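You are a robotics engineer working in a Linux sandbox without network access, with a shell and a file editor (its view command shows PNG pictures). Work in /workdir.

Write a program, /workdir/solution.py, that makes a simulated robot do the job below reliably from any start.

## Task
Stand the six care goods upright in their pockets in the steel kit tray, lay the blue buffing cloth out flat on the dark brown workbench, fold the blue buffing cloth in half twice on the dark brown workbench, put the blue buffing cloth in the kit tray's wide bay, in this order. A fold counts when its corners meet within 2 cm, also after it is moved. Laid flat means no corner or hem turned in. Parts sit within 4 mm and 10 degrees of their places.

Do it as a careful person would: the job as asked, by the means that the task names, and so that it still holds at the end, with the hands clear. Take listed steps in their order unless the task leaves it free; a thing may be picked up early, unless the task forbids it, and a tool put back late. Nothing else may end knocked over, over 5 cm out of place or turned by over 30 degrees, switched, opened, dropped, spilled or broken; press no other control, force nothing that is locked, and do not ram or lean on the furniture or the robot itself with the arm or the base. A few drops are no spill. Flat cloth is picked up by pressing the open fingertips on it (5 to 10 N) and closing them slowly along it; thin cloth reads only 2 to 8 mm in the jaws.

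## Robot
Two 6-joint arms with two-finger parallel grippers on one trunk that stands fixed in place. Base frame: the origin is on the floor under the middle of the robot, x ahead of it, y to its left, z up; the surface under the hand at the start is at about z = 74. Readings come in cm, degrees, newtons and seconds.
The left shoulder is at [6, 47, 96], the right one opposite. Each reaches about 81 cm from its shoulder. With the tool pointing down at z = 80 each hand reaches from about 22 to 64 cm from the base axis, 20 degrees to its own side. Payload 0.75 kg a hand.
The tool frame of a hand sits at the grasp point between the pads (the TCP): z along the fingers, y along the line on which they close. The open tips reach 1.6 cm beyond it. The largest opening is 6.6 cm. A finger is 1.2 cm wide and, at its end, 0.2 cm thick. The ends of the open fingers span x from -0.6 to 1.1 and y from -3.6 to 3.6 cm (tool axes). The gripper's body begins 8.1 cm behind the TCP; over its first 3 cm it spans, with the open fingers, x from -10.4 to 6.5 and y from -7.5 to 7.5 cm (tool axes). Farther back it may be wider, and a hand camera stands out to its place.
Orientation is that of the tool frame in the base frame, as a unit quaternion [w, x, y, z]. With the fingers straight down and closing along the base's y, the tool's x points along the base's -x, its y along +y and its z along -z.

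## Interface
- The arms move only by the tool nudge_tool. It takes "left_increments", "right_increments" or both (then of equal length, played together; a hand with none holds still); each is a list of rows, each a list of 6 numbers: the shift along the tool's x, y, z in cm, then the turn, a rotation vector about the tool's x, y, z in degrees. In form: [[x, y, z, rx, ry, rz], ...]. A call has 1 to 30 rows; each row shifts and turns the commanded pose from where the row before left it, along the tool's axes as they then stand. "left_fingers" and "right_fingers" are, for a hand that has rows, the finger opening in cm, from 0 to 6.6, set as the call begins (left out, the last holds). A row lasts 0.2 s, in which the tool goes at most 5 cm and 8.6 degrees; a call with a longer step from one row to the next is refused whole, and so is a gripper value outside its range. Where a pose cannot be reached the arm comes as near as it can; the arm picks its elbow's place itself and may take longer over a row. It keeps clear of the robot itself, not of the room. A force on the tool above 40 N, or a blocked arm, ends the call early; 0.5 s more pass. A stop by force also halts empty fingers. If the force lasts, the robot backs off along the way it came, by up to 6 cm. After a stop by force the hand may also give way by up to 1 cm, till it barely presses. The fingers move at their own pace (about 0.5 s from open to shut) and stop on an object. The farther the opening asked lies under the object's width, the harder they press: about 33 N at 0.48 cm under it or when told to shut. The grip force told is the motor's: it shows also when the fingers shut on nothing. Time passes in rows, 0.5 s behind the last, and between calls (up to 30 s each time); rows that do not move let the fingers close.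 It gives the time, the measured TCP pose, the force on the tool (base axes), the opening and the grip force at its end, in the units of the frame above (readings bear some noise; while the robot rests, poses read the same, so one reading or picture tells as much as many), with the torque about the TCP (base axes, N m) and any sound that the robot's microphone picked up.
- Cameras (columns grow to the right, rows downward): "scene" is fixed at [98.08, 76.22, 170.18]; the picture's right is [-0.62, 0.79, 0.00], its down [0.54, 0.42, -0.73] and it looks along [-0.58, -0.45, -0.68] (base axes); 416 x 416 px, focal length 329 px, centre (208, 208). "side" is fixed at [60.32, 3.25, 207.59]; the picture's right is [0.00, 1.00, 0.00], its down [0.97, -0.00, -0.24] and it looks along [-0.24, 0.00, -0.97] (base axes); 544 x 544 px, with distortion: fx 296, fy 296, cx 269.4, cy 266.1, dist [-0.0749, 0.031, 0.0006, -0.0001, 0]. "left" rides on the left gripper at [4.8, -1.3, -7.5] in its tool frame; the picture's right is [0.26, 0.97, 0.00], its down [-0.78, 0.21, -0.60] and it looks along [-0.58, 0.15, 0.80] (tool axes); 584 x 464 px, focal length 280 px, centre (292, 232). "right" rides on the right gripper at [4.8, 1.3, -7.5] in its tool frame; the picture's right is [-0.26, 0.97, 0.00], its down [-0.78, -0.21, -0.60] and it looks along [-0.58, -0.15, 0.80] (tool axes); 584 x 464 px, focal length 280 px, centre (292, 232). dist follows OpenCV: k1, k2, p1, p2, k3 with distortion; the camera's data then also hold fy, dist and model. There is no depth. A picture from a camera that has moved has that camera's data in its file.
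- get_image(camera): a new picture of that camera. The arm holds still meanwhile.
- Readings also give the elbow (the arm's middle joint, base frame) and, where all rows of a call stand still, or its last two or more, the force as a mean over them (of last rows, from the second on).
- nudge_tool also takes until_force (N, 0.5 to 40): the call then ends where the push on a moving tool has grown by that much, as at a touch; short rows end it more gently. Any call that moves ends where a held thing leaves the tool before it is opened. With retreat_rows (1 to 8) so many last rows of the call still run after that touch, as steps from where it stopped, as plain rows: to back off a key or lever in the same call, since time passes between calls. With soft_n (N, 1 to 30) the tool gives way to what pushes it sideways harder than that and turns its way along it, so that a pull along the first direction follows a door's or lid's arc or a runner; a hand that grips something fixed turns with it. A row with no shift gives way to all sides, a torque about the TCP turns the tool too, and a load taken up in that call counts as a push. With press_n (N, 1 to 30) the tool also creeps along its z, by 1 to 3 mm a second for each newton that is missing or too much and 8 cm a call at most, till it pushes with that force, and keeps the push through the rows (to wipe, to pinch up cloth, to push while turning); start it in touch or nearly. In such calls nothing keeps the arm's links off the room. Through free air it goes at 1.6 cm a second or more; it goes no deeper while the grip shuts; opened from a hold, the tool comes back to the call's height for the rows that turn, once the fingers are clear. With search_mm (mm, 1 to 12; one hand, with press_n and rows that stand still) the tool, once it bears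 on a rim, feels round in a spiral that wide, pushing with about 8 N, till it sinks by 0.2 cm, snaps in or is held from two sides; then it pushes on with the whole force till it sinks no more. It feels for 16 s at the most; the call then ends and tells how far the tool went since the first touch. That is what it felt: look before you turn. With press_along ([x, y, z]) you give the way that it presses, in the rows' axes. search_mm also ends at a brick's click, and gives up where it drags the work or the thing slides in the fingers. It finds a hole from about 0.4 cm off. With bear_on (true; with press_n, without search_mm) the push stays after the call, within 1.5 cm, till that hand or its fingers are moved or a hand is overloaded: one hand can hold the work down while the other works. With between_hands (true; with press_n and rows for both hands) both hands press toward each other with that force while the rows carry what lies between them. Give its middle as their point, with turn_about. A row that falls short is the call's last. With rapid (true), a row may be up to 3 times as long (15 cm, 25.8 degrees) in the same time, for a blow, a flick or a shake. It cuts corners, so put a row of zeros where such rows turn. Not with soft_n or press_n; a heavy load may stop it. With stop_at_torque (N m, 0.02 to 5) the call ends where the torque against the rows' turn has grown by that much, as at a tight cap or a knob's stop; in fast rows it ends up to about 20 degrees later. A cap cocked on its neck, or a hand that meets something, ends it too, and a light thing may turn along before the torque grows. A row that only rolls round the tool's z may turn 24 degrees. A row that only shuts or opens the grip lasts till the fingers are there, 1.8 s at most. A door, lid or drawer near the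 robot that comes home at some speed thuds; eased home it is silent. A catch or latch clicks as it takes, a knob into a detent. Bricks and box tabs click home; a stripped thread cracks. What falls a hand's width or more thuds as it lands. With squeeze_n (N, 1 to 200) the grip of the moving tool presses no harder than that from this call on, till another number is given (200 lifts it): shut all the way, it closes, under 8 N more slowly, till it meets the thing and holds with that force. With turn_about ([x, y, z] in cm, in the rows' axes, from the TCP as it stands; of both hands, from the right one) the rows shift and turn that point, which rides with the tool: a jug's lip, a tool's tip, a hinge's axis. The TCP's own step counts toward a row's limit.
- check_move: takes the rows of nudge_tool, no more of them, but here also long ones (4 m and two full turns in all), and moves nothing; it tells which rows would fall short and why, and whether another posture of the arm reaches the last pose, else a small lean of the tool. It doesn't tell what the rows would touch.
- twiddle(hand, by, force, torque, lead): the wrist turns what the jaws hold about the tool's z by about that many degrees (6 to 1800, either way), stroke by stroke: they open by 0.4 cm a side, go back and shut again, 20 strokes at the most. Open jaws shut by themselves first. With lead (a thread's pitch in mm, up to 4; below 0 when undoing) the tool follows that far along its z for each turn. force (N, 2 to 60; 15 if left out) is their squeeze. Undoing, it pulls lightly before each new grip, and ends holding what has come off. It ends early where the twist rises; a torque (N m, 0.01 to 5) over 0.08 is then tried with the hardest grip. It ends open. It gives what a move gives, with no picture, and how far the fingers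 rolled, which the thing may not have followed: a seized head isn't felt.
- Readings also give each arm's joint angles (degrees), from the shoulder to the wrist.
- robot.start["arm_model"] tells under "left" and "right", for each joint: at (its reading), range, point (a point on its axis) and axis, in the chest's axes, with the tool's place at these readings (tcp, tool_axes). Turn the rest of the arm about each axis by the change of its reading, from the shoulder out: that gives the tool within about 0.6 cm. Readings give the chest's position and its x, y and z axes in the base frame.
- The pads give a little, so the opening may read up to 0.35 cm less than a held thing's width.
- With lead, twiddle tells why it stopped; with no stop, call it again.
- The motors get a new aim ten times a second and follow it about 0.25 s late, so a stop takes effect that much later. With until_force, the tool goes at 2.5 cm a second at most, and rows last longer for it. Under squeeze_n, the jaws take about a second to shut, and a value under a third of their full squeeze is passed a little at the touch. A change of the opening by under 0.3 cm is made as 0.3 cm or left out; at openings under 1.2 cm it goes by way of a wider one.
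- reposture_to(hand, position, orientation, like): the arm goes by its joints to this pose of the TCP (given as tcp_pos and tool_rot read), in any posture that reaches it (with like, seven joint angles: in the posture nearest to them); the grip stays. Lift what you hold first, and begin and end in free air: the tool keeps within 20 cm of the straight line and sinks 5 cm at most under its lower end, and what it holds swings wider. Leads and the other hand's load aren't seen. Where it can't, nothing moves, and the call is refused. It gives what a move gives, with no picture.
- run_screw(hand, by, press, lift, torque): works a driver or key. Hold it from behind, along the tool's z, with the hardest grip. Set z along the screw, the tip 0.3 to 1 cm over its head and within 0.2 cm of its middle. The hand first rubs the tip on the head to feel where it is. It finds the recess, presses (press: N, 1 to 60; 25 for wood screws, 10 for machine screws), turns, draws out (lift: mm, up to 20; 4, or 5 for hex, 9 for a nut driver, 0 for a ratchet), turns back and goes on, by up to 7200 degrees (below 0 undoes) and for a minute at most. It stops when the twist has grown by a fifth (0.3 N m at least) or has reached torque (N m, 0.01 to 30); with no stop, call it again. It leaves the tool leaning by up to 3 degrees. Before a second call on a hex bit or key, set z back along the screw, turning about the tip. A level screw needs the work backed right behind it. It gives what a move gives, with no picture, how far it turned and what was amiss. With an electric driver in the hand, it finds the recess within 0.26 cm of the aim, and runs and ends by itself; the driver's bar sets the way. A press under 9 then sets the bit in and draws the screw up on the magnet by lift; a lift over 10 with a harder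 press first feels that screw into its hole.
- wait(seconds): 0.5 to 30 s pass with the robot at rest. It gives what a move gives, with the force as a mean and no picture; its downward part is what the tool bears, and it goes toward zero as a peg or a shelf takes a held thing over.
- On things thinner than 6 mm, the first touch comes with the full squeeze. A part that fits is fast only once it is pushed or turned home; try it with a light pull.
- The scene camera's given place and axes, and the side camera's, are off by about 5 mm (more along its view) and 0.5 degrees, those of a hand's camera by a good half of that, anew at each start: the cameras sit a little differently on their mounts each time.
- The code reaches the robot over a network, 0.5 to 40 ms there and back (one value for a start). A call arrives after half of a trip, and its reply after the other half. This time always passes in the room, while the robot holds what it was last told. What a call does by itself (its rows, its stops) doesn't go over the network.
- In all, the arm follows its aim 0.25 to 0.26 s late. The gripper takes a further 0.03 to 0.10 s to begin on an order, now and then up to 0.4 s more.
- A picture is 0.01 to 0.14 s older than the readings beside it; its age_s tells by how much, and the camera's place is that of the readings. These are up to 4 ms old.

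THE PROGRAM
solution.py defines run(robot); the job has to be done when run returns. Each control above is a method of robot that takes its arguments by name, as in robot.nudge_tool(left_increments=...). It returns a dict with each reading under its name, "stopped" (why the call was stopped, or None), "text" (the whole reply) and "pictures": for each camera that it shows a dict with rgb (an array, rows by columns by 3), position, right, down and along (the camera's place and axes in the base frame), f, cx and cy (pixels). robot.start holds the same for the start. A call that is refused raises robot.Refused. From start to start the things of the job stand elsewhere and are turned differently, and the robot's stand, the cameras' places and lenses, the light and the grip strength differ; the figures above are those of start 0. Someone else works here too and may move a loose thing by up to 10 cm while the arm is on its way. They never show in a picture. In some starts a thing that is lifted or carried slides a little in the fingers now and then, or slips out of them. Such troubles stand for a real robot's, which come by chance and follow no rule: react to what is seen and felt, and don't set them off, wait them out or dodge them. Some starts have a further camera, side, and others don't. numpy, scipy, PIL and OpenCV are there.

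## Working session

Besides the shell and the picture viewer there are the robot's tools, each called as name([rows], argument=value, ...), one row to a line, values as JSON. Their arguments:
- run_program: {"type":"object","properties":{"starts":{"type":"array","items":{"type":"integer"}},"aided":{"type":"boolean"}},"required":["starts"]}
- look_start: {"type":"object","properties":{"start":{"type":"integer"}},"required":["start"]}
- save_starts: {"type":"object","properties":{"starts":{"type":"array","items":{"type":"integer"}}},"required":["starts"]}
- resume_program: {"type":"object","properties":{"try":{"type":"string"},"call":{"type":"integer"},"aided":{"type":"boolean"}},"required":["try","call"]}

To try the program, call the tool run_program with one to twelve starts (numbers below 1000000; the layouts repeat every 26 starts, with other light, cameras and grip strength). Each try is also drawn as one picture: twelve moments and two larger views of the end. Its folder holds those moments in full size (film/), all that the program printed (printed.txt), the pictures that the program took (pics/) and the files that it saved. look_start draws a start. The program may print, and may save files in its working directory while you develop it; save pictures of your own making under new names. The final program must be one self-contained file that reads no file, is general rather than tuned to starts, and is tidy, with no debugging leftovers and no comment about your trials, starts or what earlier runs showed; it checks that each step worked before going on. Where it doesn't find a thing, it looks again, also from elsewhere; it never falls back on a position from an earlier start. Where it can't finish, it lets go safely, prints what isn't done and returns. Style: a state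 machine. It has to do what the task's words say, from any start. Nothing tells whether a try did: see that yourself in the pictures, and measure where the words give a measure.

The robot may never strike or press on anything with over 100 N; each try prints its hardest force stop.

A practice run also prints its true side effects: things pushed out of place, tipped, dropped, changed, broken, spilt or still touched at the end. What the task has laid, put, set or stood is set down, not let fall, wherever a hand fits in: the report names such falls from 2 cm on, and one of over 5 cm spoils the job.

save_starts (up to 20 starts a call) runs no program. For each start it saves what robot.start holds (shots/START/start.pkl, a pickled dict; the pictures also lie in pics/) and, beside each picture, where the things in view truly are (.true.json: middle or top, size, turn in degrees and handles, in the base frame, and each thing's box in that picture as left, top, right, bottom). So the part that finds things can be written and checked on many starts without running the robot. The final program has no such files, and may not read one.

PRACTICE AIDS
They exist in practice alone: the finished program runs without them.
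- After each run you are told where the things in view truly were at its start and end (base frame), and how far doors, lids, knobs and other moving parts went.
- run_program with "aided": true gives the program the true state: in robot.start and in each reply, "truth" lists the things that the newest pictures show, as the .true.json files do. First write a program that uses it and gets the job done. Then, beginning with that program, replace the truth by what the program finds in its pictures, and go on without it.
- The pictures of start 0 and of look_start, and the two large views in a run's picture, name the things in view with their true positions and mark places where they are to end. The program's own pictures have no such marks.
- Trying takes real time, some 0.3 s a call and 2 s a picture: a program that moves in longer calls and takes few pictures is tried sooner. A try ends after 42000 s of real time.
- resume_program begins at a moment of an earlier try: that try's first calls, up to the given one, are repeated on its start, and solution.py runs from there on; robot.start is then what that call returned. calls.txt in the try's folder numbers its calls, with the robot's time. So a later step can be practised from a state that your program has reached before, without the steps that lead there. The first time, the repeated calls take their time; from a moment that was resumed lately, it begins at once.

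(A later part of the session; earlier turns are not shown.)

```bash
cd /workdir && ls runs | tail -3 && cat opts.txt && grep -nE "CORNER|hems|TROUBLE|STATE|MB|Error|Traceback" runs/217_start38/out.txt | cut -c1-220 | head -60
```

```text
215_start45
216_start38
217_start38
goods=0,gate=0,again=1,once=1
3:[157 318s] STATE flatten 0
6:[157 318s] STATE wipe 0
15:[178 359s] STATE inspect 126
16:[186 370s] STATE decide 134
20:[186 370s] STATE groom 134
22:[188 376s]   hems [-0.46  0.02] [False  True]
23:[188 376s] CORNER seen right [ 55.5 -24.6] missing 0.62 | c3 in 0.9 z 0.3
27:[194 389s]   hems [-0.37  0.08] [False False]
28:[194 389s] CORNER seen right [ 27.5 -27. ] missing 0.27 | c2 in 0.4 z 0.1
30:[197 399s]   hems [-0.14  0.2 ] [ True  True]
31:[197 399s] CORNER seen left [53.1 14. ] missing 0.36 | c0 in 0.4 z 0.1
33:[199 402s]   hems [-0.03 -0.07] [ True False]
34:[199 402s] CORNER seen left [24.7 12.2] missing 0.27 | c1 in 0.8 z 0.1
39:[204 410s] STATE inspect 170
40:[212 426s] STATE decide 182
46:[212 426s] real 182.4352993965149 began Mon Jan  4 04:05:29 2027 cpu 4.698234824 MB 226
```

```bash
cd /workdir && wc -l src/*.py && cat src/k_cloth.py
```

```text
   201 src/a_base.py
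   188 src/b_cam.py
   374 src/c_arm.py
   297 src/d_tray.py
    36 src/dev.py
    86 src/dev2.py
   156 src/dev3.py
   239 src/e_goods.py
   388 src/f_plan.py
   296 src/g_sheet.py
   527 src/h_hold.py
   347 src/i_lay.py
   482 src/j_job.py
   481 src/k_cloth.py
  4098 total


CLOTH_STEPS = ["lay the cloth out flat", "fold it in half", "fold it in half again", "put it in the wide bay"]
LAYINGS, PATIENCE = 200, 15000.0
MEETING, CURL, TUCK = 2.0, 0.9, 1.2


class ClothJob(Machine):
    """Goes through the cloth's steps, looking at it after each. `done` counts those that hold; a spoilt one sets it back."""

    def __init__(self, job):
        super().__init__(job.body)
        self.job, self.world, self.began = job, job.world, time.monotonic()
        self.hands = Hands(job.body, job.calibration)
        self.lookouts, self.sheet, self.done, self.holds, self.last_held = [], None, 0, [None], None
        self.expected = CLOTH_POINTS[::8, ::8][self.world.to_cloth[::8, ::8] < 2]
        self.open_side = self.open_end = np.zeros(3)
        self.white = self.covered = self.tucked = None

    def tries(self, step):
        """Count a try at a step. Returns how many there have been since the cloth was last laid out."""
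        self.attempts[step, self.attempts["laying"]] += 1
        return self.attempts[step, self.attempts["laying"]]

    def effort(self):
        """What share is spent of the layings, or of the seconds, that the cloth may take."""
        return min(max(self.attempts["laying"] / LAYINGS, (time.monotonic() - self.began) / PATIENCE), 1)

    def may_lay(self):
        return self.effort() < 1 and self.attempt("laying", LAYINGS)

    # looking

    def find_lookouts(self):
        """Joints at which either hand looks down on the bench from high above, each with the view that it would have."""
        for arm in self.arms:
            for x, y, yaw, lean in itertools.product(range(26, 60, 8), range(-25, 66, 10), (0, -90), (0, 18)):
                q = arm.joints_for(Pose((x, y * arm.sign, 106), pointing_down(yaw * arm.sign, lean)), np.zeros(6))
                if q is not None:
                    self.lookouts.append((arm, q, self.hands.outlook(arm, q)))

    def survey(self, wanted):
        """Look from above until the wanted points and the cloth's whole outline are charted. Returns the views."""
        sheet, views = Sheet(self.world), []
        for _ in range(12):
            groups = [wanted] if sheet.outline is None else [wanted, sheet.outline[::8], sheet.unseen()[::4]]
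            points = np.vstack(groups)
            lacking = lambda shown: over(1, shown / 0.013)
            before = lacking(on_chart(sheet.sharpness, points))
            gains = [over(before, lacking(sharpness(view, points))).sum() * (1 - norm(arm.tool.p - view.pose.p) / 200)
                     for arm, _, view in self.lookouts]
            if max(gains) < (0.5 if len(sheet.unseen()) else 2 + 0.02 * len(wanted)):
                break
            arm, q, _ = self.lookouts[int(np.argmax(gains))]
            self.body.park(self.body.other(arm))
            self.body.rise(arm)
            self.body.travel(arm, q, fingers=OPEN)
            views.append(self.body.look(arm))
            sheet.add(views[-1])
        self.sheet = sheet
        return views

    def chart_bench(self):
        """Find the cloth, and where the bench has room for it."""
        if not self.lookouts:
            self.find_lookouts()
        self.job.locate_tray()
        wanted = box_points(np.arange(20, 74, 2.5), np.arange(-58, max(self.world.tray.p[1], 20) + 15 * self.attempts["search"], 2.5), (BENCH,))
        views = self.survey(wanted)
        if self.sheet.outline is None:
            if not self.attempt("search", 3):
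                return None
            return self.chart_bench
        self.world.chart_rim(views)
        self.world.chart_room(views, self.sheet.mask > 0)
        return self.decide

    def inspect(self):
        self.survey(self.expected)
        return self.chart_bench if self.sheet.outline is None else self.decide

    def close_up(self, view, height):
        """The cloth as a single view shows it."""
        sheet = Sheet(self.world, [view], height, self.sheet.on_steel)
        if sheet.outline is None:
            raise Trouble("the cloth does not lie where it was seen")
        return sheet

    def lies_as(self, size, limits, corner=None):
        """Whether the cloth fills a rectangle of that size, within limits on how it strays."""
        strays = self.sheet.strays(size, corner or self.sheet.corner)
        P('  shape', self.sheet.rectangle()[1], np.round(strays, 2))
        return (strays < limits).all()

    def lies_flat(self, limits):
        return self.lies_as(vec(WIDTH, LENGTH), limits, self.sheet.hems_meet)

    def decide(self):
        """Go on from the last step whose result the bench shows."""
        self.expected = CLOTH_POINTS[::8, ::8][self.sheet.depth[::8, ::8] > -1]
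        CLOTH('decide')
        SHOW(self)
        if self.done == 1 and self.lies_flat((1.55, 2.2, 1.4)):
            return self.fold_once
        if self.done == 2 and self.lies_as(vec(WIDTH / 2, LENGTH), (1.5, 1.5, 2.8)) and self.creased_evenly():
            return self.fold_again
        if self.done == 3 and self.lies_as(vec(WIDTH / 2, LENGTH / 2), (1.8, 2.0, 2.5)):
            return self.stow
        self.done = 0
        return self.pull if self.open_end.any() else self.flatten

    def flatten(self):
        """Choose what brings the cloth nearer to lying flat.

        What neither wiping nor grooming opens, or outlasts layings, is tucked under. Failing all else, begin afresh."""
        sheet, turned = self.sheet, self.holds[-1] == "over"
        in_a_row = lambda *kinds: len(list(itertools.takewhile(kinds.__contains__, reversed(self.holds))))
        rolled = sheet.share > 0.8 and min(sheet.evenness(left) for left in (-1, 1)) < (0.35 if sheet.share > 0.96 else 0.5)
        P('  share %.2f even %.2f %.2f' % (sheet.share, sheet.evenness(1), sheet.evenness(-1)))
        if rolled and self.tries("wiping") == 1:
            return self.wipe
        if not rolled and self.tucked is None and self.lies_flat((1.4, 2.8 if turned else 4.6, 1.6)) and self.tries("grooming") <= 3:
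            return self.groom
        if turned:
            return self.spread
        if in_a_row("hem", "again", "over") >= 11:
            return self.pull
        return self.turn_over if rolled or self.tucked or sheet.share > 0.8 and in_a_row("again") >= 3 else self.spread

    def creased_evenly(self):
        """Whether the strip's crease lies on the cloth's middle line at both ends, so that its layers are equally wide."""
        frame = self.sheet.rectangle()[0]
        far = np.sign(frame.R[:, 0] @ self.open_side)
        return all([self.sheet.creased_on_line(self.sheet.corner(-far, left)[0], far * frame.R[:, 0], -left * frame.R[:, 1]) for left in (-1, 1)])

    def expect(self, lay, depth, length):
        self.expected = lay.frame.apply(box_points(*[np.arange(-size / 2, size / 2, 2.0) for size in (depth, length)], (0,)))

    def make_room(self, state):
        """The hands cannot go on where the cloth lies: begin again with `state`, and shun that place."""
        P('TROUBLE cramped', self.sheet.rectangle()[0].p)
        self.world.cramped.append(self.sheet.rectangle()[0].p)
        self.done = 0
        return state

    # laying it flat

    def take(self, carry, marks, guide=None):
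        """Pinch the cloth with each hand in turn, after it has sighted it round a mark. Returns the carry as it is held."""
        hands, pinches = self.hands, {}
        self.done, self.tucked = 0, None
        order = sorted(zip(carry.pinches, marks), key=lambda pair: norm(pair[0].arm.tool.p - pair[0].point))
        self.body.park(self.body.other(order[0][0].arm))
        for pinch, mark in order:
            inward = (carry.middle if carry.behind is None else carry.behind) - pinch.point
            shift = hands.sight_line(self.sheet, pinch, mark, guide) if guide else hands.sight(self.sheet, pinch, mark)
            pinches[pinch.arm] = hands.pinch(pinch.shifted(shift), inward, guide)
        return Carry([pinches[arm] for arm in carry.arms], carry.behind)

    def spread(self):
        """Take the cloth by a long hem if one shows, else by its far ends, and lay it out.

        The same hold would leave the same flaws, so it changes from round to round."""
        if not self.may_lay():
            return None
        world, sheet = self.world, self.sheet
        share, last = sheet.share, self.holds[-1]
        doubtful = 6.5 if share > 0.62 else {"ends": 6.5, "hem": 3}.get(last, 5) if share > 0.36 else 0
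        doubtful *= self.holds[-5:] != ["hem"] * 5
        hems = [entry for entry in long_hems(sheet, None if last in ("corner", "ends") else self.last_held)
                if entry[0] < doubtful + 4 * (share > 0.85)][:3]
        P('SPREAD area %.2f' % share, [(round(d, 1), a[:2].round(), b[:2].round()) for d, a, b in hems[:3]])
        drawn_out = last == "corner" or last != "ends" and norm(np.subtract(*far_ends(sheet))) > 42
        if not hems and not drawn_out:
            return self.pull
        plans = (plan_spreading(world, self.arms, sheet, ends, True, turned) for turned in (False, True) for _, *ends in hems)
        plan = next(filter(None, plans), None)
        hold = "ends" if plan is None else "over" if plan.turned else "again" if share > 0.8 else "hem"
        if hems and plan is None:
            self.make_room(None)
        plan = plan or plan_spreading(world, self.arms, sheet, far_ends(sheet), False)
        return self.make_room(self.pull) if plan is None else self.lay_out(plan, hold)

    def turn_over(self):
        """Lay the cloth with its other face up. What curls downward tucks under at each landing; turned up, it opens."""
        if not self.may_lay():
            return None
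        plans = (plan_spreading(self.world, self.arms, self.sheet, ends, True, True) for doubt, *ends in long_hems(self.sheet, None)[:3] if doubt < 9)
        plan = next(filter(None, plans), None)
        return self.spread if plan is None else self.lay_out(plan, "over")

    def lay_out(self, plan, hold):
        """Take the cloth in both hands, stretch it and lay it down trailing."""
        hands, lay = self.hands, plan.lay
        P(' plan', plan.ends[0][:2], plan.ends[1][:2], [(p.point[:2], round(p.yaw), p.lean) for p in plan.carry.pinches], 'lay', lay.frame.p[:2], round(heading(lay.frame.R[:, 0])), lay.way, 'hang', lay.hang, 'cost %.1f' % lay.cost, hold)
        carry = self.take(plan.carry, plan.ends)
        self.open_side = np.zeros(3)
        self.expect(lay, lay.hang + 2, plan.most + 3)
        hands.carry(carry, lay.lifting(carry, plan.least))
        span = hands.stretch(carry, 1.2 if plan.most - plan.least < 10 else 2.2, plan.most)
        self.holds.append(hold)
        self.last_held = lay.frame.apply((lay.end, 0, 0))
        *lowering, landing = lay.lowering(carry, span)
        if hold == "over":
            hands.carry(carry, lowering + [landing + vec(0, 0, 0.8, 0, 0)], 2.0)
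        else:
            hands.carry(carry, lowering, 2.0)
            hands.iron(lay.ironing(carry, span))
        hands.let_go(carry, 4.5)
        return self.inspect

    def pull(self):
        """Take the cloth by a corner, to draw it out."""
        if not self.may_lay():
            return None
        sheet = self.sheet
        middle = sheet.outline.mean(0)
        places = sorted(sheet.true_corners(), key=lambda place: (middle - place) @ (self.open_side + self.open_end))
        self.open_side = self.open_end = np.zeros(3)
        found = Drawing(self.world, self.arms).hold_for(sheet, places + far_ends(sheet) + [middle])
        if found is None:
            raise Trouble("neither hand reaches the cloth")
        place, carry = found
        P('PULL', place[:2], carry.arms[0].side, round(carry.pinches[0].yaw))
        return self.draw_out(self.take(carry, [place]))

    def draw_out(self, carry):
        """Lay the cloth that hangs from one hand out long on the open bench."""
        hands, lay = self.hands, Drawing(self.world, self.arms).lay_for(carry)
        if lay is None:
            raise Trouble("there is no room to draw the cloth out")
        self.expect(lay, 48, 24)
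        hands.carry(carry, high_lifting(carry, lay))
        self.holds.append("corner")
        hands.carry(carry, lay.lowering(carry, 0)[:-1], 2.0)
        hands.iron(lay.ironing(carry, 0))
        hands.let_go(carry, 4.5)
        return self.inspect

    def groom(self):
        """Look closely at each corner, and mend those that are turned in."""
        sheet, missing = self.sheet, []
        frame = sheet.rectangle()[0]
        for arm, far in itertools.product(sorted(self.arms, key=lambda arm: norm(arm.tool.p - frame.p)), (1, -1)):
            corner, ways = sheet.hems_meet(far, arm.sign)[0], -(frame.R[:, 1::-1] * (arm.sign, far)).T
            view, shift = self.hands.glance(sheet, arm, corner, ways[1], -ways[0])
            missing.append(self.mend(arm, view, corner + shift, ways, sheet.white_hems(far, arm.sign)))
        CLOTH('groomed')
        self.tucked = max(missing) >= TUCK
        if not self.tucked:
            self.done, self.holds = 1, [None]
        return self.inspect

    def mend(self, arm, view, corner, ways, white):
        """Sweep out the corner that a view shows, and smooth its hems if that is not enough. Returns how much of it is still missing.

        A corner with one white hem curls most readily, and gets a pat in any case."""
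        hands, inward = self.hands, unit(ways.sum(0))
        corner, missing = self.close_up(view, 0.15).turned_in(corner, ways, white)
        CORNER('seen', arm, corner, inward, missing)
        if missing < CURL and white.sum() == 1:
            hands.pat(self.world, arm, corner, inward, 3.6)
        for hems, tolerable in (((), CURL), ((ways, ways[::-1]), TUCK)):
            if missing < tolerable:
                break
            for way, across in hems:
                hands.smooth_along(self.world, arm, corner + 4.6 * way + 2.4 * across, way)
            hands.pat(self.world, arm, corner, inward, min(2 * missing + 2.4, 11))
            corner, missing = self.close_up(hands.look_from(arm, view.q), 0.15).turned_in(corner, ways, white)
            CORNER('smoothed' if hems else 'swept', arm, corner, inward, missing)
        return missing

    def wipe(self):
        """Hold the cloth down with one hand, and wipe its less even end outward with the other."""
        sheet, hands = self.sheet, self.hands
        frame, size = sheet.rectangle()
        arm, holder = sorted(self.arms, key=lambda arm: sheet.evenness(arm.sign))
        pins = (Pinch(self.world, holder, frame.apply((0, y * holder.sign, 0)), heading(frame.R[:, 0]) + facing)
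                for y in (13, 10) for facing in (90, -90))
        pin = min(pins, key=lambda pin: pin.cost)
        self.body.park(arm)
        hands.set_down_on(pin, OPEN, 8)
        for x in (0, 9.5, -9.5):
            hem = frame.apply((x, arm.sign * (LENGTH - size[1] / 2), 0))
            hands.trace(self.world, arm, hem, unit(pin.point - hem), ((11, 1.1), (11, 0.05), (0, 0.05)))
        self.body.rise(holder)
        return self.inspect

    # folding it and putting it away

    def fold_once(self):
        """Lift the cloth by the middles of its short hems, so that its halves hang together, and lay it down as a strip.

        The half that ends beneath also makes the crease's loop, so it gets a little more of the width."""
        plan = self.tries("first fold") <= 3 and plan_first_fold(self.world, self.arms, self.sheet)
        if not plan:
            return self.make_room(self.spread)
        middles, carry, lay = plan
        P('FOLD1', [(p.point[:2], round(p.yaw), p.lean) for p in carry.pinches], 'lay', lay.frame.p[:2], round(heading(lay.frame.R[:, 0])), lay.way, 'cost %.1f' % lay.cost)
        carry = self.take(carry, middles, functools.partial(self.sheet.to_middle, -0.22 * lay.way))
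        self.expect(lay, WIDTH / 2 + 3, LENGTH + 3)
        self.hands.carry(carry, lay.lifting(carry, carry.station[4]))
        span = self.hands.stretch(carry, 1.2, carry.station[4] + 2.5)
        self.hands.carry(carry, lay.lowering(carry, span), 2.0)
        self.hands.let_go(carry, 3.0)
        self.done, self.white = 2, self.sheet.white_hems(-lay.way, 1)
        self.last_held = lay.frame.apply((lay.end, 0, 0))
        self.open_side = -lay.way * lay.frame.R[:, 0]
        return self.inspect

    def fold_again(self):
        """Take the strip's right end by its faces and turn it over onto the left end, looking at the corners there before and after."""
        sheet, hands, arm = self.sheet, self.hands, self.right
        frame = sheet.rectangle()[0]
        far = np.sign(frame.R[:, 0] @ self.open_side)
        side, corners = far * frame.R[:, 0], [sheet.corner(far, left)[0] for left in (-1, 1)]
        grip = self.tries("second fold") <= 3 and plan_second_fold(self.world, arm, corners, side)
        if not grip:
            return self.make_room(self.spread)
        ends = []
        for corner, left in zip(corners[::-1], (1, -1)):
            ways = np.array([-left * grip.inward, -side])
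            view, shift = hands.glance(sheet, arm, corner, ways[0], side)
            layers = self.neaten(arm, view, corner + shift, ways, self.white ^ (left < 0, False), 0.35, held=False)
            if layers.apart() > MEETING - 0.2:
                self.done = 0
                return self.spread
            ends.append((layers, corner + shift, ways, view.q))
        (lower, corner, ways, joints), (turned, *_) = ends
        grip = hands.take_by_faces(sheet, grip, 0.175)
        self.done, self.open_end, self.white = 0, grip.inward, ~self.white
        self.turn_end_over(grip, corner)
        self.expected = self.expected[(self.expected - frame.p) @ grip.inward > -2]
        upper = self.neaten(arm, hands.look_from(arm, joints), lower.outer, ways, self.white, 0.6)
        self.covered = np.maximum(over(ways @ (lower.top - upper.top), (0.3, 0.4)), over(turned.gaps, (1.0, 0.3)))
        P('FOLD2 covered', self.covered, 'gaps', upper.gaps)
        if self.corners_meet(upper, 0.05):
            self.done = 3
        return self.inspect

    def turn_end_over(self, grip, corner):
        """Lay the strip's held end on the corner at its other end. That slides a little meanwhile, so look for it before landing."""
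        arm, along = grip.arm, unit(corner - grip.corner)
        self.body.move(arm, folding_over(grip, corner)[0][:-2], 2.0, free=False)
        tip = arm.tool.apply(FINGERTIP)
        ahead = hem_ahead(self.body.look(arm), tip, along)
        LOG[-1].update(tag='fly short', target=(corner, -along, grip.side)); P('  rest', ahead and ahead + (tip - corner) @ along); CLOTH('short', grip, False)
        if ahead:
            corner = corner + (ahead + (tip - corner) @ along) * along
        laying, leaving = folding_over(grip, corner)
        self.hands.lay_down(arm, laying[-2:], leaving)

    def neaten(self, arm, view, corner, ways, white, height, held=True):
        """Pat down the open corner that a view shows lying so high, and again while it stands up. Returns its layers then.

        Its hem is smoothed first where it was `held`, and before each further pat."""
        hands, layers = self.hands, self.close_up(view, height).layers(corner, ways, white)
        LOG[-1].update(tag='after' if held else 'before', white=white, ways=ways, at=corner, height=height); LAYERS('laid' if held else 'before', layers, ways)
        for again, place in enumerate(((1.5, 5.5), (1.6, 4.6), (4.6, 1.6))):
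            if not layers.flap and (norm(layers.gaps) > 3.2 or again and layers.bend < STRAIGHT):
                break
            top = layers.outer + 0.5 * ways.sum(0) if layers.flap else layers.top
            if held or again:
                hands.smooth_along(self.world, arm, top + place @ ways, ways[np.argmax(place)])
            hands.pat(self.world, arm, top + (height - 0.2) * UP, unit(ways.sum(0)), 4.2 + 6.5 * again * layers.flap)
            layers = self.close_up(hands.look_from(arm, view.q), height).layers(corner, ways, white)
            LOG[-1].update(tag='after' if held else 'before', white=white, ways=ways, at=corner, height=height); LAYERS('patted' if held else 'before', layers, ways)
        return layers

    def corners_meet(self, layers, margin):
        """Whether they do, with a margin for the picture's error while there is time to do better."""
        print("The four corners lie within %.1f cm." % layers.apart(self.covered))
        return layers.apart(self.covered) < MEETING - margin * (1 - self.effort() ** 2)

    def open_corner(self):
        """The folded cloth's open corner, the direction from its open end inward, and that toward its open side."""
        frame = self.sheet.rectangle()[0]
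        far, left = np.sign(frame.R[:, 0] @ self.open_side), np.sign(frame.R[:, 1] @ self.open_end)
        return self.sheet.corner(far, left)[0], -left * frame.R[:, 1], far * frame.R[:, 0]

    def stow(self):
        """Take the folded cloth by its faces near its open corner and lay it in the bay. The grip changes from try to try."""
        body, hands, arm = self.body, self.hands, self.left
        tries = self.tries("stow")
        if tries > 6:
            return self.make_room(self.pull)
        self.job.locate_tray()
        (corner, inward, side), (inset, deeper) = self.open_corner(), ((5.1, 0.3), (5.5, 0.0), (5.9, 0.6))[tries % 3]
        found = tries != 4 and plan_stowing_cloth(self.world, self.arms, corner + deeper * inward, inward, side, inset)
        if not found:
            return self.drag
        grip, plan = found
        P('STOW', grip.corner[:2], grip.facing, grip.askew, grip.stroker.side, grip.stroke.lean, 'chi', np.cross(grip.side, grip.inward)[2])
        grip = hands.take_by_faces(self.sheet, grip, 0.355)
        self.done = 0
        body.move(arm, plan.carrying, 2.5, free=False)
        body.wait(1.0)
        P('  opening', arm.opening)
        if arm.opening < 0.325:
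            raise Trouble("a layer has left the fingers")
        hands.lay_down(arm, plan.laying, plan.leaving)
        self.open_side, self.open_end = (about_z(plan.spin) @ way for way in (self.open_side, self.open_end))
        return self.check_bay

    def drag(self):
        """Slide the folded cloth over the bench to where the hands have room to take it."""
        pinches = plan_dragging(self.world, self.arms, *self.open_corner())
        if pinches is None:
            return self.make_room(self.pull)
        first, last = pinches[0], pinches[-1]
        P('DRAG', first.arm.side, first.point[:2], last.point[:2], round(last.yaw - first.yaw))
        self.body.park(self.body.other(first.arm))
        self.hands.set_down_on(first, OPEN)
        self.hands.stroke(pinches, 4)
        spin = about_z(last.yaw - first.yaw)
        self.open_side, self.open_end = spin @ self.open_side, spin @ self.open_end
        self.expected = last.point + (self.expected - first.point) @ spin.T
        return self.inspect

    def check_bay(self):
        """The job is done if the cloth lies within the bay with its corners together."""
        self.job.locate_tray()
        tray = self.world.tray
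        points = tray.apply(box_points(BAY + np.linspace(-10, 10, 7), np.linspace(-12, 12, 7), (FLOOR,)))
        self.expected = points
        self.sheet = Sheet(self.world, [self.hands.look_from(self.left, self.hands.overlook(self.left, points, 87))], 1.2, True)
        LOG[-1]['tag'] = 'bay'
        CLOTH('FINAL')
        if self.sheet.outline is None:
            return self.inspect
        beyond = np.abs(tray.local(self.sheet.outline)[:, :2] - (BAY, 0)) - (BAY - STRIP_EDGE, TRAY_HALF[1])
        P('BAY beyond', beyond.max(0))
        if beyond.max() < 0.8 and self.lies_as(vec(WIDTH / 2, LENGTH / 2), (2.0, 2.0, 2.5)):
            corner, inward, side = self.open_corner()
            view = self.hands.look_from(self.left, self.hands.over_corner(self.left, corner + UP, inward, side, 86))
            layers = self.neaten(self.left, view, corner, np.array([inward, -side]), self.white, 1.0)
            if self.corners_meet(layers, 0.2) and not OPT.get('again'):
                self.done = 4
                return None
        return self.inspect

    # when a step fails

    def recover(self, state):
        if self.attempt("trouble", 150) and self.effort() < 1:
            return self.back_off
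        return None if state == self.hands.put_back else self.hands.put_back

    def back_off(self):
        """Lay down what the hands still hold, and look again."""
        body, hands = self.body, self.hands
        holders = [arm for arm in self.arms if hands.holding(arm)]
        pinch = hands.pinches.pop(holders[0], None) if len(holders) == 1 else None
        if pinch and pinch.arm.tool.p[2] > BENCH + 12:
            free = body.other(pinch.arm)
            with contextlib.suppress(Slip):
                body.set_fingers([free], OPEN)
            body.park(free)
            carry = Carry([pinch], pinch.point - vec(0, 20 * pinch.arm.sign, 0))
            carry.station[2] = BENCH + 38
            return self.draw_out(carry)
        hands.put_back()
        return self.inspect

    def undone(self):
        return CLOTH_STEPS[self.done:]


def run(robot):
    goods = Job(robot)
    goods.run(goods.wake)
    cloth_undone = CLOTH_STEPS
    if goods.calibrated(goods.right) and all(thing.pocket is not None for thing in goods.world.things):
        goods.run(goods.make_way)
        cloth = ClothJob(goods)
        cloth.run(cloth.chart_bench)
        cloth_undone = cloth.undone()
        goods.run(goods.tidy_up)
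    goods.run(goods.withdraw)
    undone = goods.undone() + cloth_undone
    print("Not done: %s." % "; ".join(undone) if undone else "The job is done.")
```

```bash
cd /workdir && cat runs/217_start38/out.txt | cut -c1-200; cat mk.sh; cat src/dev3.py
```

```text
[157 318s] REVIVED /workdir/runs/179_start38/ck_157.pkz 0.07 spread
[157 318s] VARIANT state='flatten',then=['groom']
[157 318s] STATE flatten 0
[157 318s]   share 0.91 even 0.01 0.97
[157 318s] KEPT wipe
[157 318s] STATE wipe 0
[160 323s]   pressed right lean 0.0 [-0.1 -0.2  0.1] F 11.2
[164 332s]   pat left 0 [ 0.1  0.2 -0.1] 0.4
[165 336s]   pat left [ 0.1 -0.3  0.1] 2.0
[170 342s]   pat left 0 [ 0.   0.  -0.1] 1.0
[171 346s]   pat left [-0.2 -0.4  0.2] -0.5
[175 352s]   pat left 0 [-0.1 -0.  -0. ] 1.0
[176 356s]   pat left [ 0.  -0.2  0.1] -0.2
[178 359s]   why {'apart': 3}
[178 359s] STATE inspect 126
[186 370s] STATE decide 134
[186 370s] TRUE decide open 0.94 top 75.2 [[53.1, 13.7, 0.1], [24.8, 12.4, 0.1], [26.8, -26.7, 0.1], [55.9, -23.8, 0.3]] gaps [28.3 29.2 37.6 39.2 47.7 48.2] level 48.2
[186 370s]   views 3
[186 370s] VERDICT flatten
[186 370s] STATE groom 134
[188 376s]   offset [-0.07  0.12] misfit 0.5 cloth 27
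[188 376s]   hems [-0.46  0.02] [False  True]
[188 376s] CORNER seen right [ 55.5 -24.6] missing 0.62 | c3 in 0.9 z 0.3
[190 383s]   pat right 0 [0.  0.1 0.1] 0.4
[191 385s]   pat right [0.2 0.1 0.4] 2.3
[194 389s]   offset [ 0.18 -0.01] misfit 0.2 cloth 29
[194 389s]   hems [-0.37  0.08] [False False]
[194 389s] CORNER seen right [ 27.5 -27. ] missing 0.27 | c2 in 0.4 z 0.1
[197 399s]   offset [0.13 0.06] misfit 0.4 cloth 31
[197 399s]   hems [-0.14  0.2 ] [ True  True]
[197 399s] CORNER seen left [53.1 14. ] missing 0.36 | c0 in 0.4 z 0.1
[199 402s]   offset [0.19 0.12] misfit 0.4 cloth 33
[199 402s]   hems [-0.03 -0.07] [ True False]
[199 402s] CORNER seen left [24.7 12.2] missing 0.27 | c1 in 0.8 z 0.1
[201 406s]   pat left 7 [0.  0.  0.1] 0.2
[202 408s]   pat left [ 0.  -0.1  0.3] 4.6
[204 410s] TRUE groomed open 0.94 top 75.2 [[53.1, 13.7, 0.1], [24.7, 12.5, 0.1], [26.8, -26.7, 0.1], [56.0, -23.8, 0.3]] gaps [28.4 29.3 37.6 39.3 47.9 48.2] level 48.2
[204 410s]   why {'room right bin': 1, 'room left plate': 7}
[204 410s] STATE inspect 170
[212 426s] STATE decide 182
[212 426s] TRUE decide open 0.94 top 75.2 [[53.1, 13.7, 0.1], [24.7, 12.5, 0.1], [26.8, -26.7, 0.1], [56.0, -23.8, 0.3]] gaps [28.4 29.3 37.6 39.3 47.9 48.2] level 48.2
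[212 426s]   views 3
[212 426s]   shape [29.34 39.96] [1.13 1.11 0.85]
[212 426s] VERDICT fold_once
[212 426s] END 1 ['stand the brush in its pocket', 'stand the block in its pocket', 'stand the jar in its pocket', 'stand the bar in its pocket', 'stand the bar in its pocket', 'stand the bottle in it
[212 426s] real 182.4352993965149 began Mon Jan  4 04:05:29 2027 cpu 4.698234824 MB 226
#!/bin/bash
cat "$@" > solution.py; python3 -c "import ast;ast.parse(open('solution.py').read())"


import pickle, time
LOG=[]; OUT=open('out.txt','w'); T0=time.time(); WHY=collections.Counter()
np.set_printoptions(linewidth=200,suppress=True,precision=2,legacy='1.25')
class Spy:
    def __init__(s,r): s.r=r; s.start=r.start; s.Refused=r.Refused; s.clock=r.start.get('clock',0); s.truth=r.start.get('truth'); s.n=0; s.last=r.start; s.aided='truth' in r.start; SPY.append(s)
    def __getattr__(s,name):
        def call(**k):
            try: r=getattr(s.r,name)(**k)
            except s.Refused as e: P('REFUSED',name,str(e)[:200]); s.n+=1; raise
            s.n+=1; s.clock=r.get('clock',s.clock); s.truth=r.get('truth',s.truth); s.aided|='truth' in r
            if 'clock' in r: s.last=r
            extra={k:v for k,v in r.items() if k not in ('text','pictures','truth','stopped','clock','chest position','chest axes') and not k.startswith(('left_','right_')) and 'joints allow' not in k and 'stops so far' not in k}
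            if extra and name!='get_image': P('EXTRA',name,str(extra)[:400])
            if r.get('stopped'): P('STOPPED',name,r['stopped'])
            return r
        return call
V={}; SPY=[]; JOBS=[]; GAUGE=[np.zeros(3)]
def P(*a): print('[%d %.0fs]'%(SPY[0].n,SPY[0].clock),*a,file=OUT,flush=True)
def true(name): return [t for t in (SPY[0].truth or []) if name in t['name']]
def CLOTH(tag,grip=None,look=True):
    if not SPY[0].aided: return
    cams=JOBS[0].body.fixed_cameras
    if tag.startswith(('arch','shut')) and not OPT.get('deep'): return P(' ',tag)
    if grip is not None and look: JOBS[0].body.look(grip.arm); LOG[-1]['tag']=tag
    if tag in('decide','FINAL') or grip is not None: cams=[None]+cams
    TRUTH.clear()
    for cam in cams:
        if cam: SPY[0].get_image(camera=cam)
        if true('blue'): break
    else: return P('TRUE',tag,'not seen')
    t=true('blue')[0]; tr=true('steel kit tray')
    if tr: GAUGE[0]=flat(JOBS[0].world.tray.p-tr[0]['centre'])
    c=np.array(t['own_corners'])+GAUGE[0]; d=np.sort(spatial.distance.pdist(c)); h=np.sort(spatial.distance.pdist(c[:,:2]))
    TRUTH[:]=[d,t]
    if tag in('down','FINAL','hang'):
        l=JOBS[0].world.tray.local(c); P('TRUE',tag,'x',(l[:,0]-BAY).round(1),'y',l[:,1].round(1),'z',(c[:,2]-FLOOR).round(1),'top',t['top_z'],'max %.1f'%d[-1])
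    elif grip is None: P('TRUE',tag,'open',t['lies_open'],'top',t['top_z'],(c-BENCH*UP).round(1).tolist(),'gaps',d.round(1),'level %.1f'%h[-1])
    else: P('TRUE',tag,'in',((c-grip.hem)@grip.inward).round(1),'side',((c-grip.hem)@grip.side).round(1),'z',(c[:,2]-BENCH).round(1),'top',t['top_z'],'max %.1f'%d[-1])
def LAYERS(tag,l,ways):
    txt='LAYERS %-6s est %s %.1f %s'%(tag,l.gaps.round(1),norm(l.gaps),'FLAP'*int(l.flap)+' b%.2f'%l.bend)
    if true('blue'):
        c=np.array(true('blue')[0]['own_corners'])+GAUGE[0]; k=np.argsort(np.linalg.norm(c-l.outer,axis=1))[:2] if tag=='before' else range(4); k=sorted(k); c=c[k]; e=(c-l.outer)@ways.T
        txt+=' | true %s end %s side %s z %s max %.1f top %s'%(list(k),e[:,0].round(1),e[:,1].round(1),(c[:,2]-BENCH).round(1),spatial.distance.pdist(c).max(),true('blue')[0]['top_z'])
    P(txt)
def CORNER(tag,arm,corner,inward,missing):
    LOG[-1].update(tag='set',at=corner+3*inward,note='%s %.1f'%(tag[:2],missing)); txt=''
    if true('blue'):
        c=np.array(true('blue')[0]['own_corners']); k=np.linalg.norm(c-corner,axis=1).argmin(); txt='| c%d in %.1f z %.1f'%(k,48.6-norm(flat(c[k]-c[k-2])),c[k,2]-BENCH); LOG[-1]['note']+=' '+txt[2:]
    P('CORNER',tag,arm.side,corner[:2].round(1),'missing %.2f'%missing,txt)
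VIEWS=[]; TRUTH=[]; OPT=eval('dict(%s)'%open('/workdir/opts.txt').read())
def EXTRA(job,point,tag='bay',ds=(26,30,34),clear=87):
    a=job.left; qs=list(itertools.islice(a.viewpoints(point,ds,clear),24)); got=qs[:1]
    while qs and len(got)<3: got.append(max(qs,key=lambda q:min(norm(a.camera_at(q)[0].p-a.camera_at(g)[0].p) for g in got)))
    for q in got: job.body.travel(a,q,fingers=OPEN); job.body.look(a); LOG[-1]['tag']=tag
_decide=ClothJob.decide
def decide(s):
    r=_decide(s); P('VERDICT',r.__name__)
    if OPT.get('spots') and s.done>1:
        f,size=s.sheet.rectangle()
        if s.done==2:
            for a in s.arms:
                q=next(a.viewpoints(f.apply((0,a.sign*13,0.5)),(24,28,32),81),None); s.body.park(s.body.other(a))
                if q is not None: s.body.travel(a,q,fingers=OPEN); s.body.look(a); LOG[-1]['tag']='strip'
        else: s.body.park(s.right); EXTRA(s,f.p+UP,'quarter',(22,26,30),82)
    if TRUTH and OPT.get('gate'):
        d,t=TRUTH
        if r.__name__=='fold_again' and d[1]>2.3: P('GATE strip'); s.done=0; r=s.spread
        if r.__name__=='stow' and d[-1]>3.2: P('GATE quarter'); s.done=0; r=s.pull
    return None if OPT.get('once') and r.__name__ in('spread','pull','turn_over') and any(k[0]=='first fold' for k in s.attempts) else r
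ClothJob.decide=decide
_add=Sheet.add
def add(s,v):
    if not s.sharpness.any(): VIEWS.clear()
    VIEWS.append(v); _add(s,v)
Sheet.add=add
def SHOW(job):
    sheet=job.sheet; im=np.zeros(BENCH_CHART.shape+(3,),np.uint8); best=np.zeros(BENCH_CHART.shape)
    for v in VIEWS:
        s=sharpness(v,CLOTH_POINTS); b=s>best; im[b]=sample(v.rgb,v.project(CLOTH_POINTS))[b]; best[b]=s[b]
    im=(255*(im/255.)**0.7).astype(np.uint8)
    for t in sheet.tips(): cv2.circle(im,tuple(np.round(BENCH_CHART.cells(t.place)).astype(int).tolist()),4,(255,0,0),1)
    im=cv2.getRectSubPix(im,(260,300),tuple(map(float,BENCH_CHART.cells(sheet.outline.mean(0))))).transpose(1,0,2)[::-1,::-1]
    cv2.imwrite('sheet_%04d.jpg'%SPY[0].n,np.ascontiguousarray(im[:,:,::-1])); P('  views',len(VIEWS))
_look=Body.look
def look(self,arm):
    v=_look(self,arm); v.n=SPY[0].n
    LOG.append(dict(n=SPY[0].n,side=arm.side,q=arm.q.copy(),pose=(v.pose.p,v.pose.R),mount=(arm.mount.p,arm.mount.R),opening=arm.opening,truth=SPY[0].truth,errors=arm.errors.copy(),tint=v.bench_tint))
    return v
Body.look=look
def dump(**k): pickle.dump(dict(log=LOG,start={a:b for a,b in SPY[0].start.items() if a!='pictures'},**k),open('log.pkl','wb'))
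def bare_view(v):
    for k in ('smooth','shade','tint','tint_bounds','rgb'): v.__dict__.pop(k,None)
    v.likenesses={}; return v
class Saver(pickle.Pickler):
    def persistent_id(s,o):
        if isinstance(o,type) and globals().get(o.__name__) is o and o.__module__==Pose.__module__: return ('cls',o.__name__)
        if isinstance(o,Spy): return ('robot',)
        if isinstance(o,Kind): return ('kind',o.name)
        if isinstance(o,np.ndarray) and o.shape[:2]==(464,584) and o.dtype==np.float32: return ('none',)
class Loader(pickle.Unpickler):
    def persistent_load(s,p): return None if p[0]=='none' else globals()[p[1]] if p[0]=='cls' else SPY[0] if p[0]=='robot' else KINDS[p[1]]
def mark(r): return [r['clock']]+list(r['left_tcp_pos'])+list(r['right_tcp_pos'])
def keep(job,state):
    import gzip
    with gzip.open('ck_%d.pkz'%SPY[0].n,'wb',1) as f:
        pickle.dump(dict(n=SPY[0].n,mark=mark(SPY[0].last),state=state),f); Saver(f).dump(job)
    P('KEPT',state)
def opener(f):
    import gzip
    return gzip.open(f,'rb') if f.endswith('z') else open(f,'rb')
def revive():
    import glob
    m=np.array(mark(SPY[0].start)); best=[]
    for f in glob.glob('/workdir/runs/*/ck_*.pk?'):
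        h=pickle.load(opener(f)); d=np.abs(np.array(h['mark'])-m); best.append((d[0]*0.05+d[1:].sum(),f))
    d,f=min(best,key=lambda b:(round(b[0],2),[-ord(c) for c in b[1]]))
    with opener(f) as fh: h=pickle.load(fh); job=Loader(fh).load()
    (job.world.__dict__).setdefault('cramped',[]); [getattr(job,'job',job).__dict__.setdefault(*kv) for kv in dict(tray_home=None,tray_goal=None,troubled=set()).items()]; job.__dict__.setdefault('holds',[]); hasattr(job,'hands') and (job.hands.__dict__.setdefault('calibration',job.job.calibration), job.hands.__dict__.setdefault('blanks',{}), job.hands.__dict__.setdefault('pinches',{}), job.__dict__.setdefault('tucked',None), job.sheet and job.sheet.__dict__.setdefault('share',job.sheet.mask.sum()*0.04/LENGTH/WIDTH), job.__dict__.setdefault('swept',{}), job.sheet and (job.sheet.__dict__.setdefault('height',0.2), job.sheet.__dict__.setdefault('on_steel',False))); job.body.clock=0; job.began=time.monotonic(); job.body.__dict__.setdefault('bench_tints',{}); SPY[0].n=h['n']; P('REVIVED',f,'%.2f'%d,h['state']); job.body.note(SPY[0].start)
    if d>1.0:
        for arm in job.body.arms: job.body.synchronise(arm)
    return job,h['state']
KEEP={'chart_bench','fold_again','stow','wipe'}
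def drive(job,state):
    while state:
        if state.__name__ in KEEP: keep(job,state.__name__)
        if state.__name__ in('spread','pull','turn_over') and time.time()>OPT.get('until',1e11): return P('TIME')
        if state.__name__=='choose' and (not OPT.get('goods',1) or OPT.get('goods')=='auto' and job.world.tray.p[1]>39): return
        if state.__name__ in OPT.get('stop',()): return
        WHY.clear(); t=time.time(); P('STATE',state.__name__,int(t-T0))
        try: state=state()
        except Exception as trouble:
            import traceback; P('TROUBLE',state.__name__,trouble if isinstance(trouble,Trouble) else 'Error '+traceback.format_exc()); state=job.recover(state)
        if WHY: P('  why',dict(WHY))
Machine.run=drive
def variant():
    L=open('/workdir/variants.txt').read().strip().split('\n'); open('/workdir/variants.txt','w').write('\n'.join(L[1:]+L[:1])); P('VARIANT',L[0]); return eval('dict(%s)'%L[0])
def main(robot):
    if time.time()>OPT.get('until',1e11)-600: return
    if robot.start['clock']<1:
        job=Job(robot); JOBS.append(job); job.run(job.wake); state='finish'
    else:
        job,state=revive(); JOBS.append(job); V.update(variant())
        for k in V:
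            if k.isupper() and len(k)>1: setattr(FaceGrip,k,V[k])
    if isinstance(job,Job):
        job.run(job.make_way); job=ClothJob(job); state='chart_bench'
    job.run(getattr(job,V.get('state',state))); g=job.job; OPT.get('once') or (g.run(g.tidy_up), g.run(g.withdraw)); P('END',job.done,g.undone(),dict(job.attempts))
def run(robot):
    robot=Spy(robot)
    try: main(robot)
    except Exception:
        import traceback; P(traceback.format_exc()); print('EXC')
    import resource; P('real',time.time()-T0,'began',time.ctime(T0),'cpu',time.process_time(),'MB',resource.getrusage(0).ru_maxrss//1024)
    dump()
```

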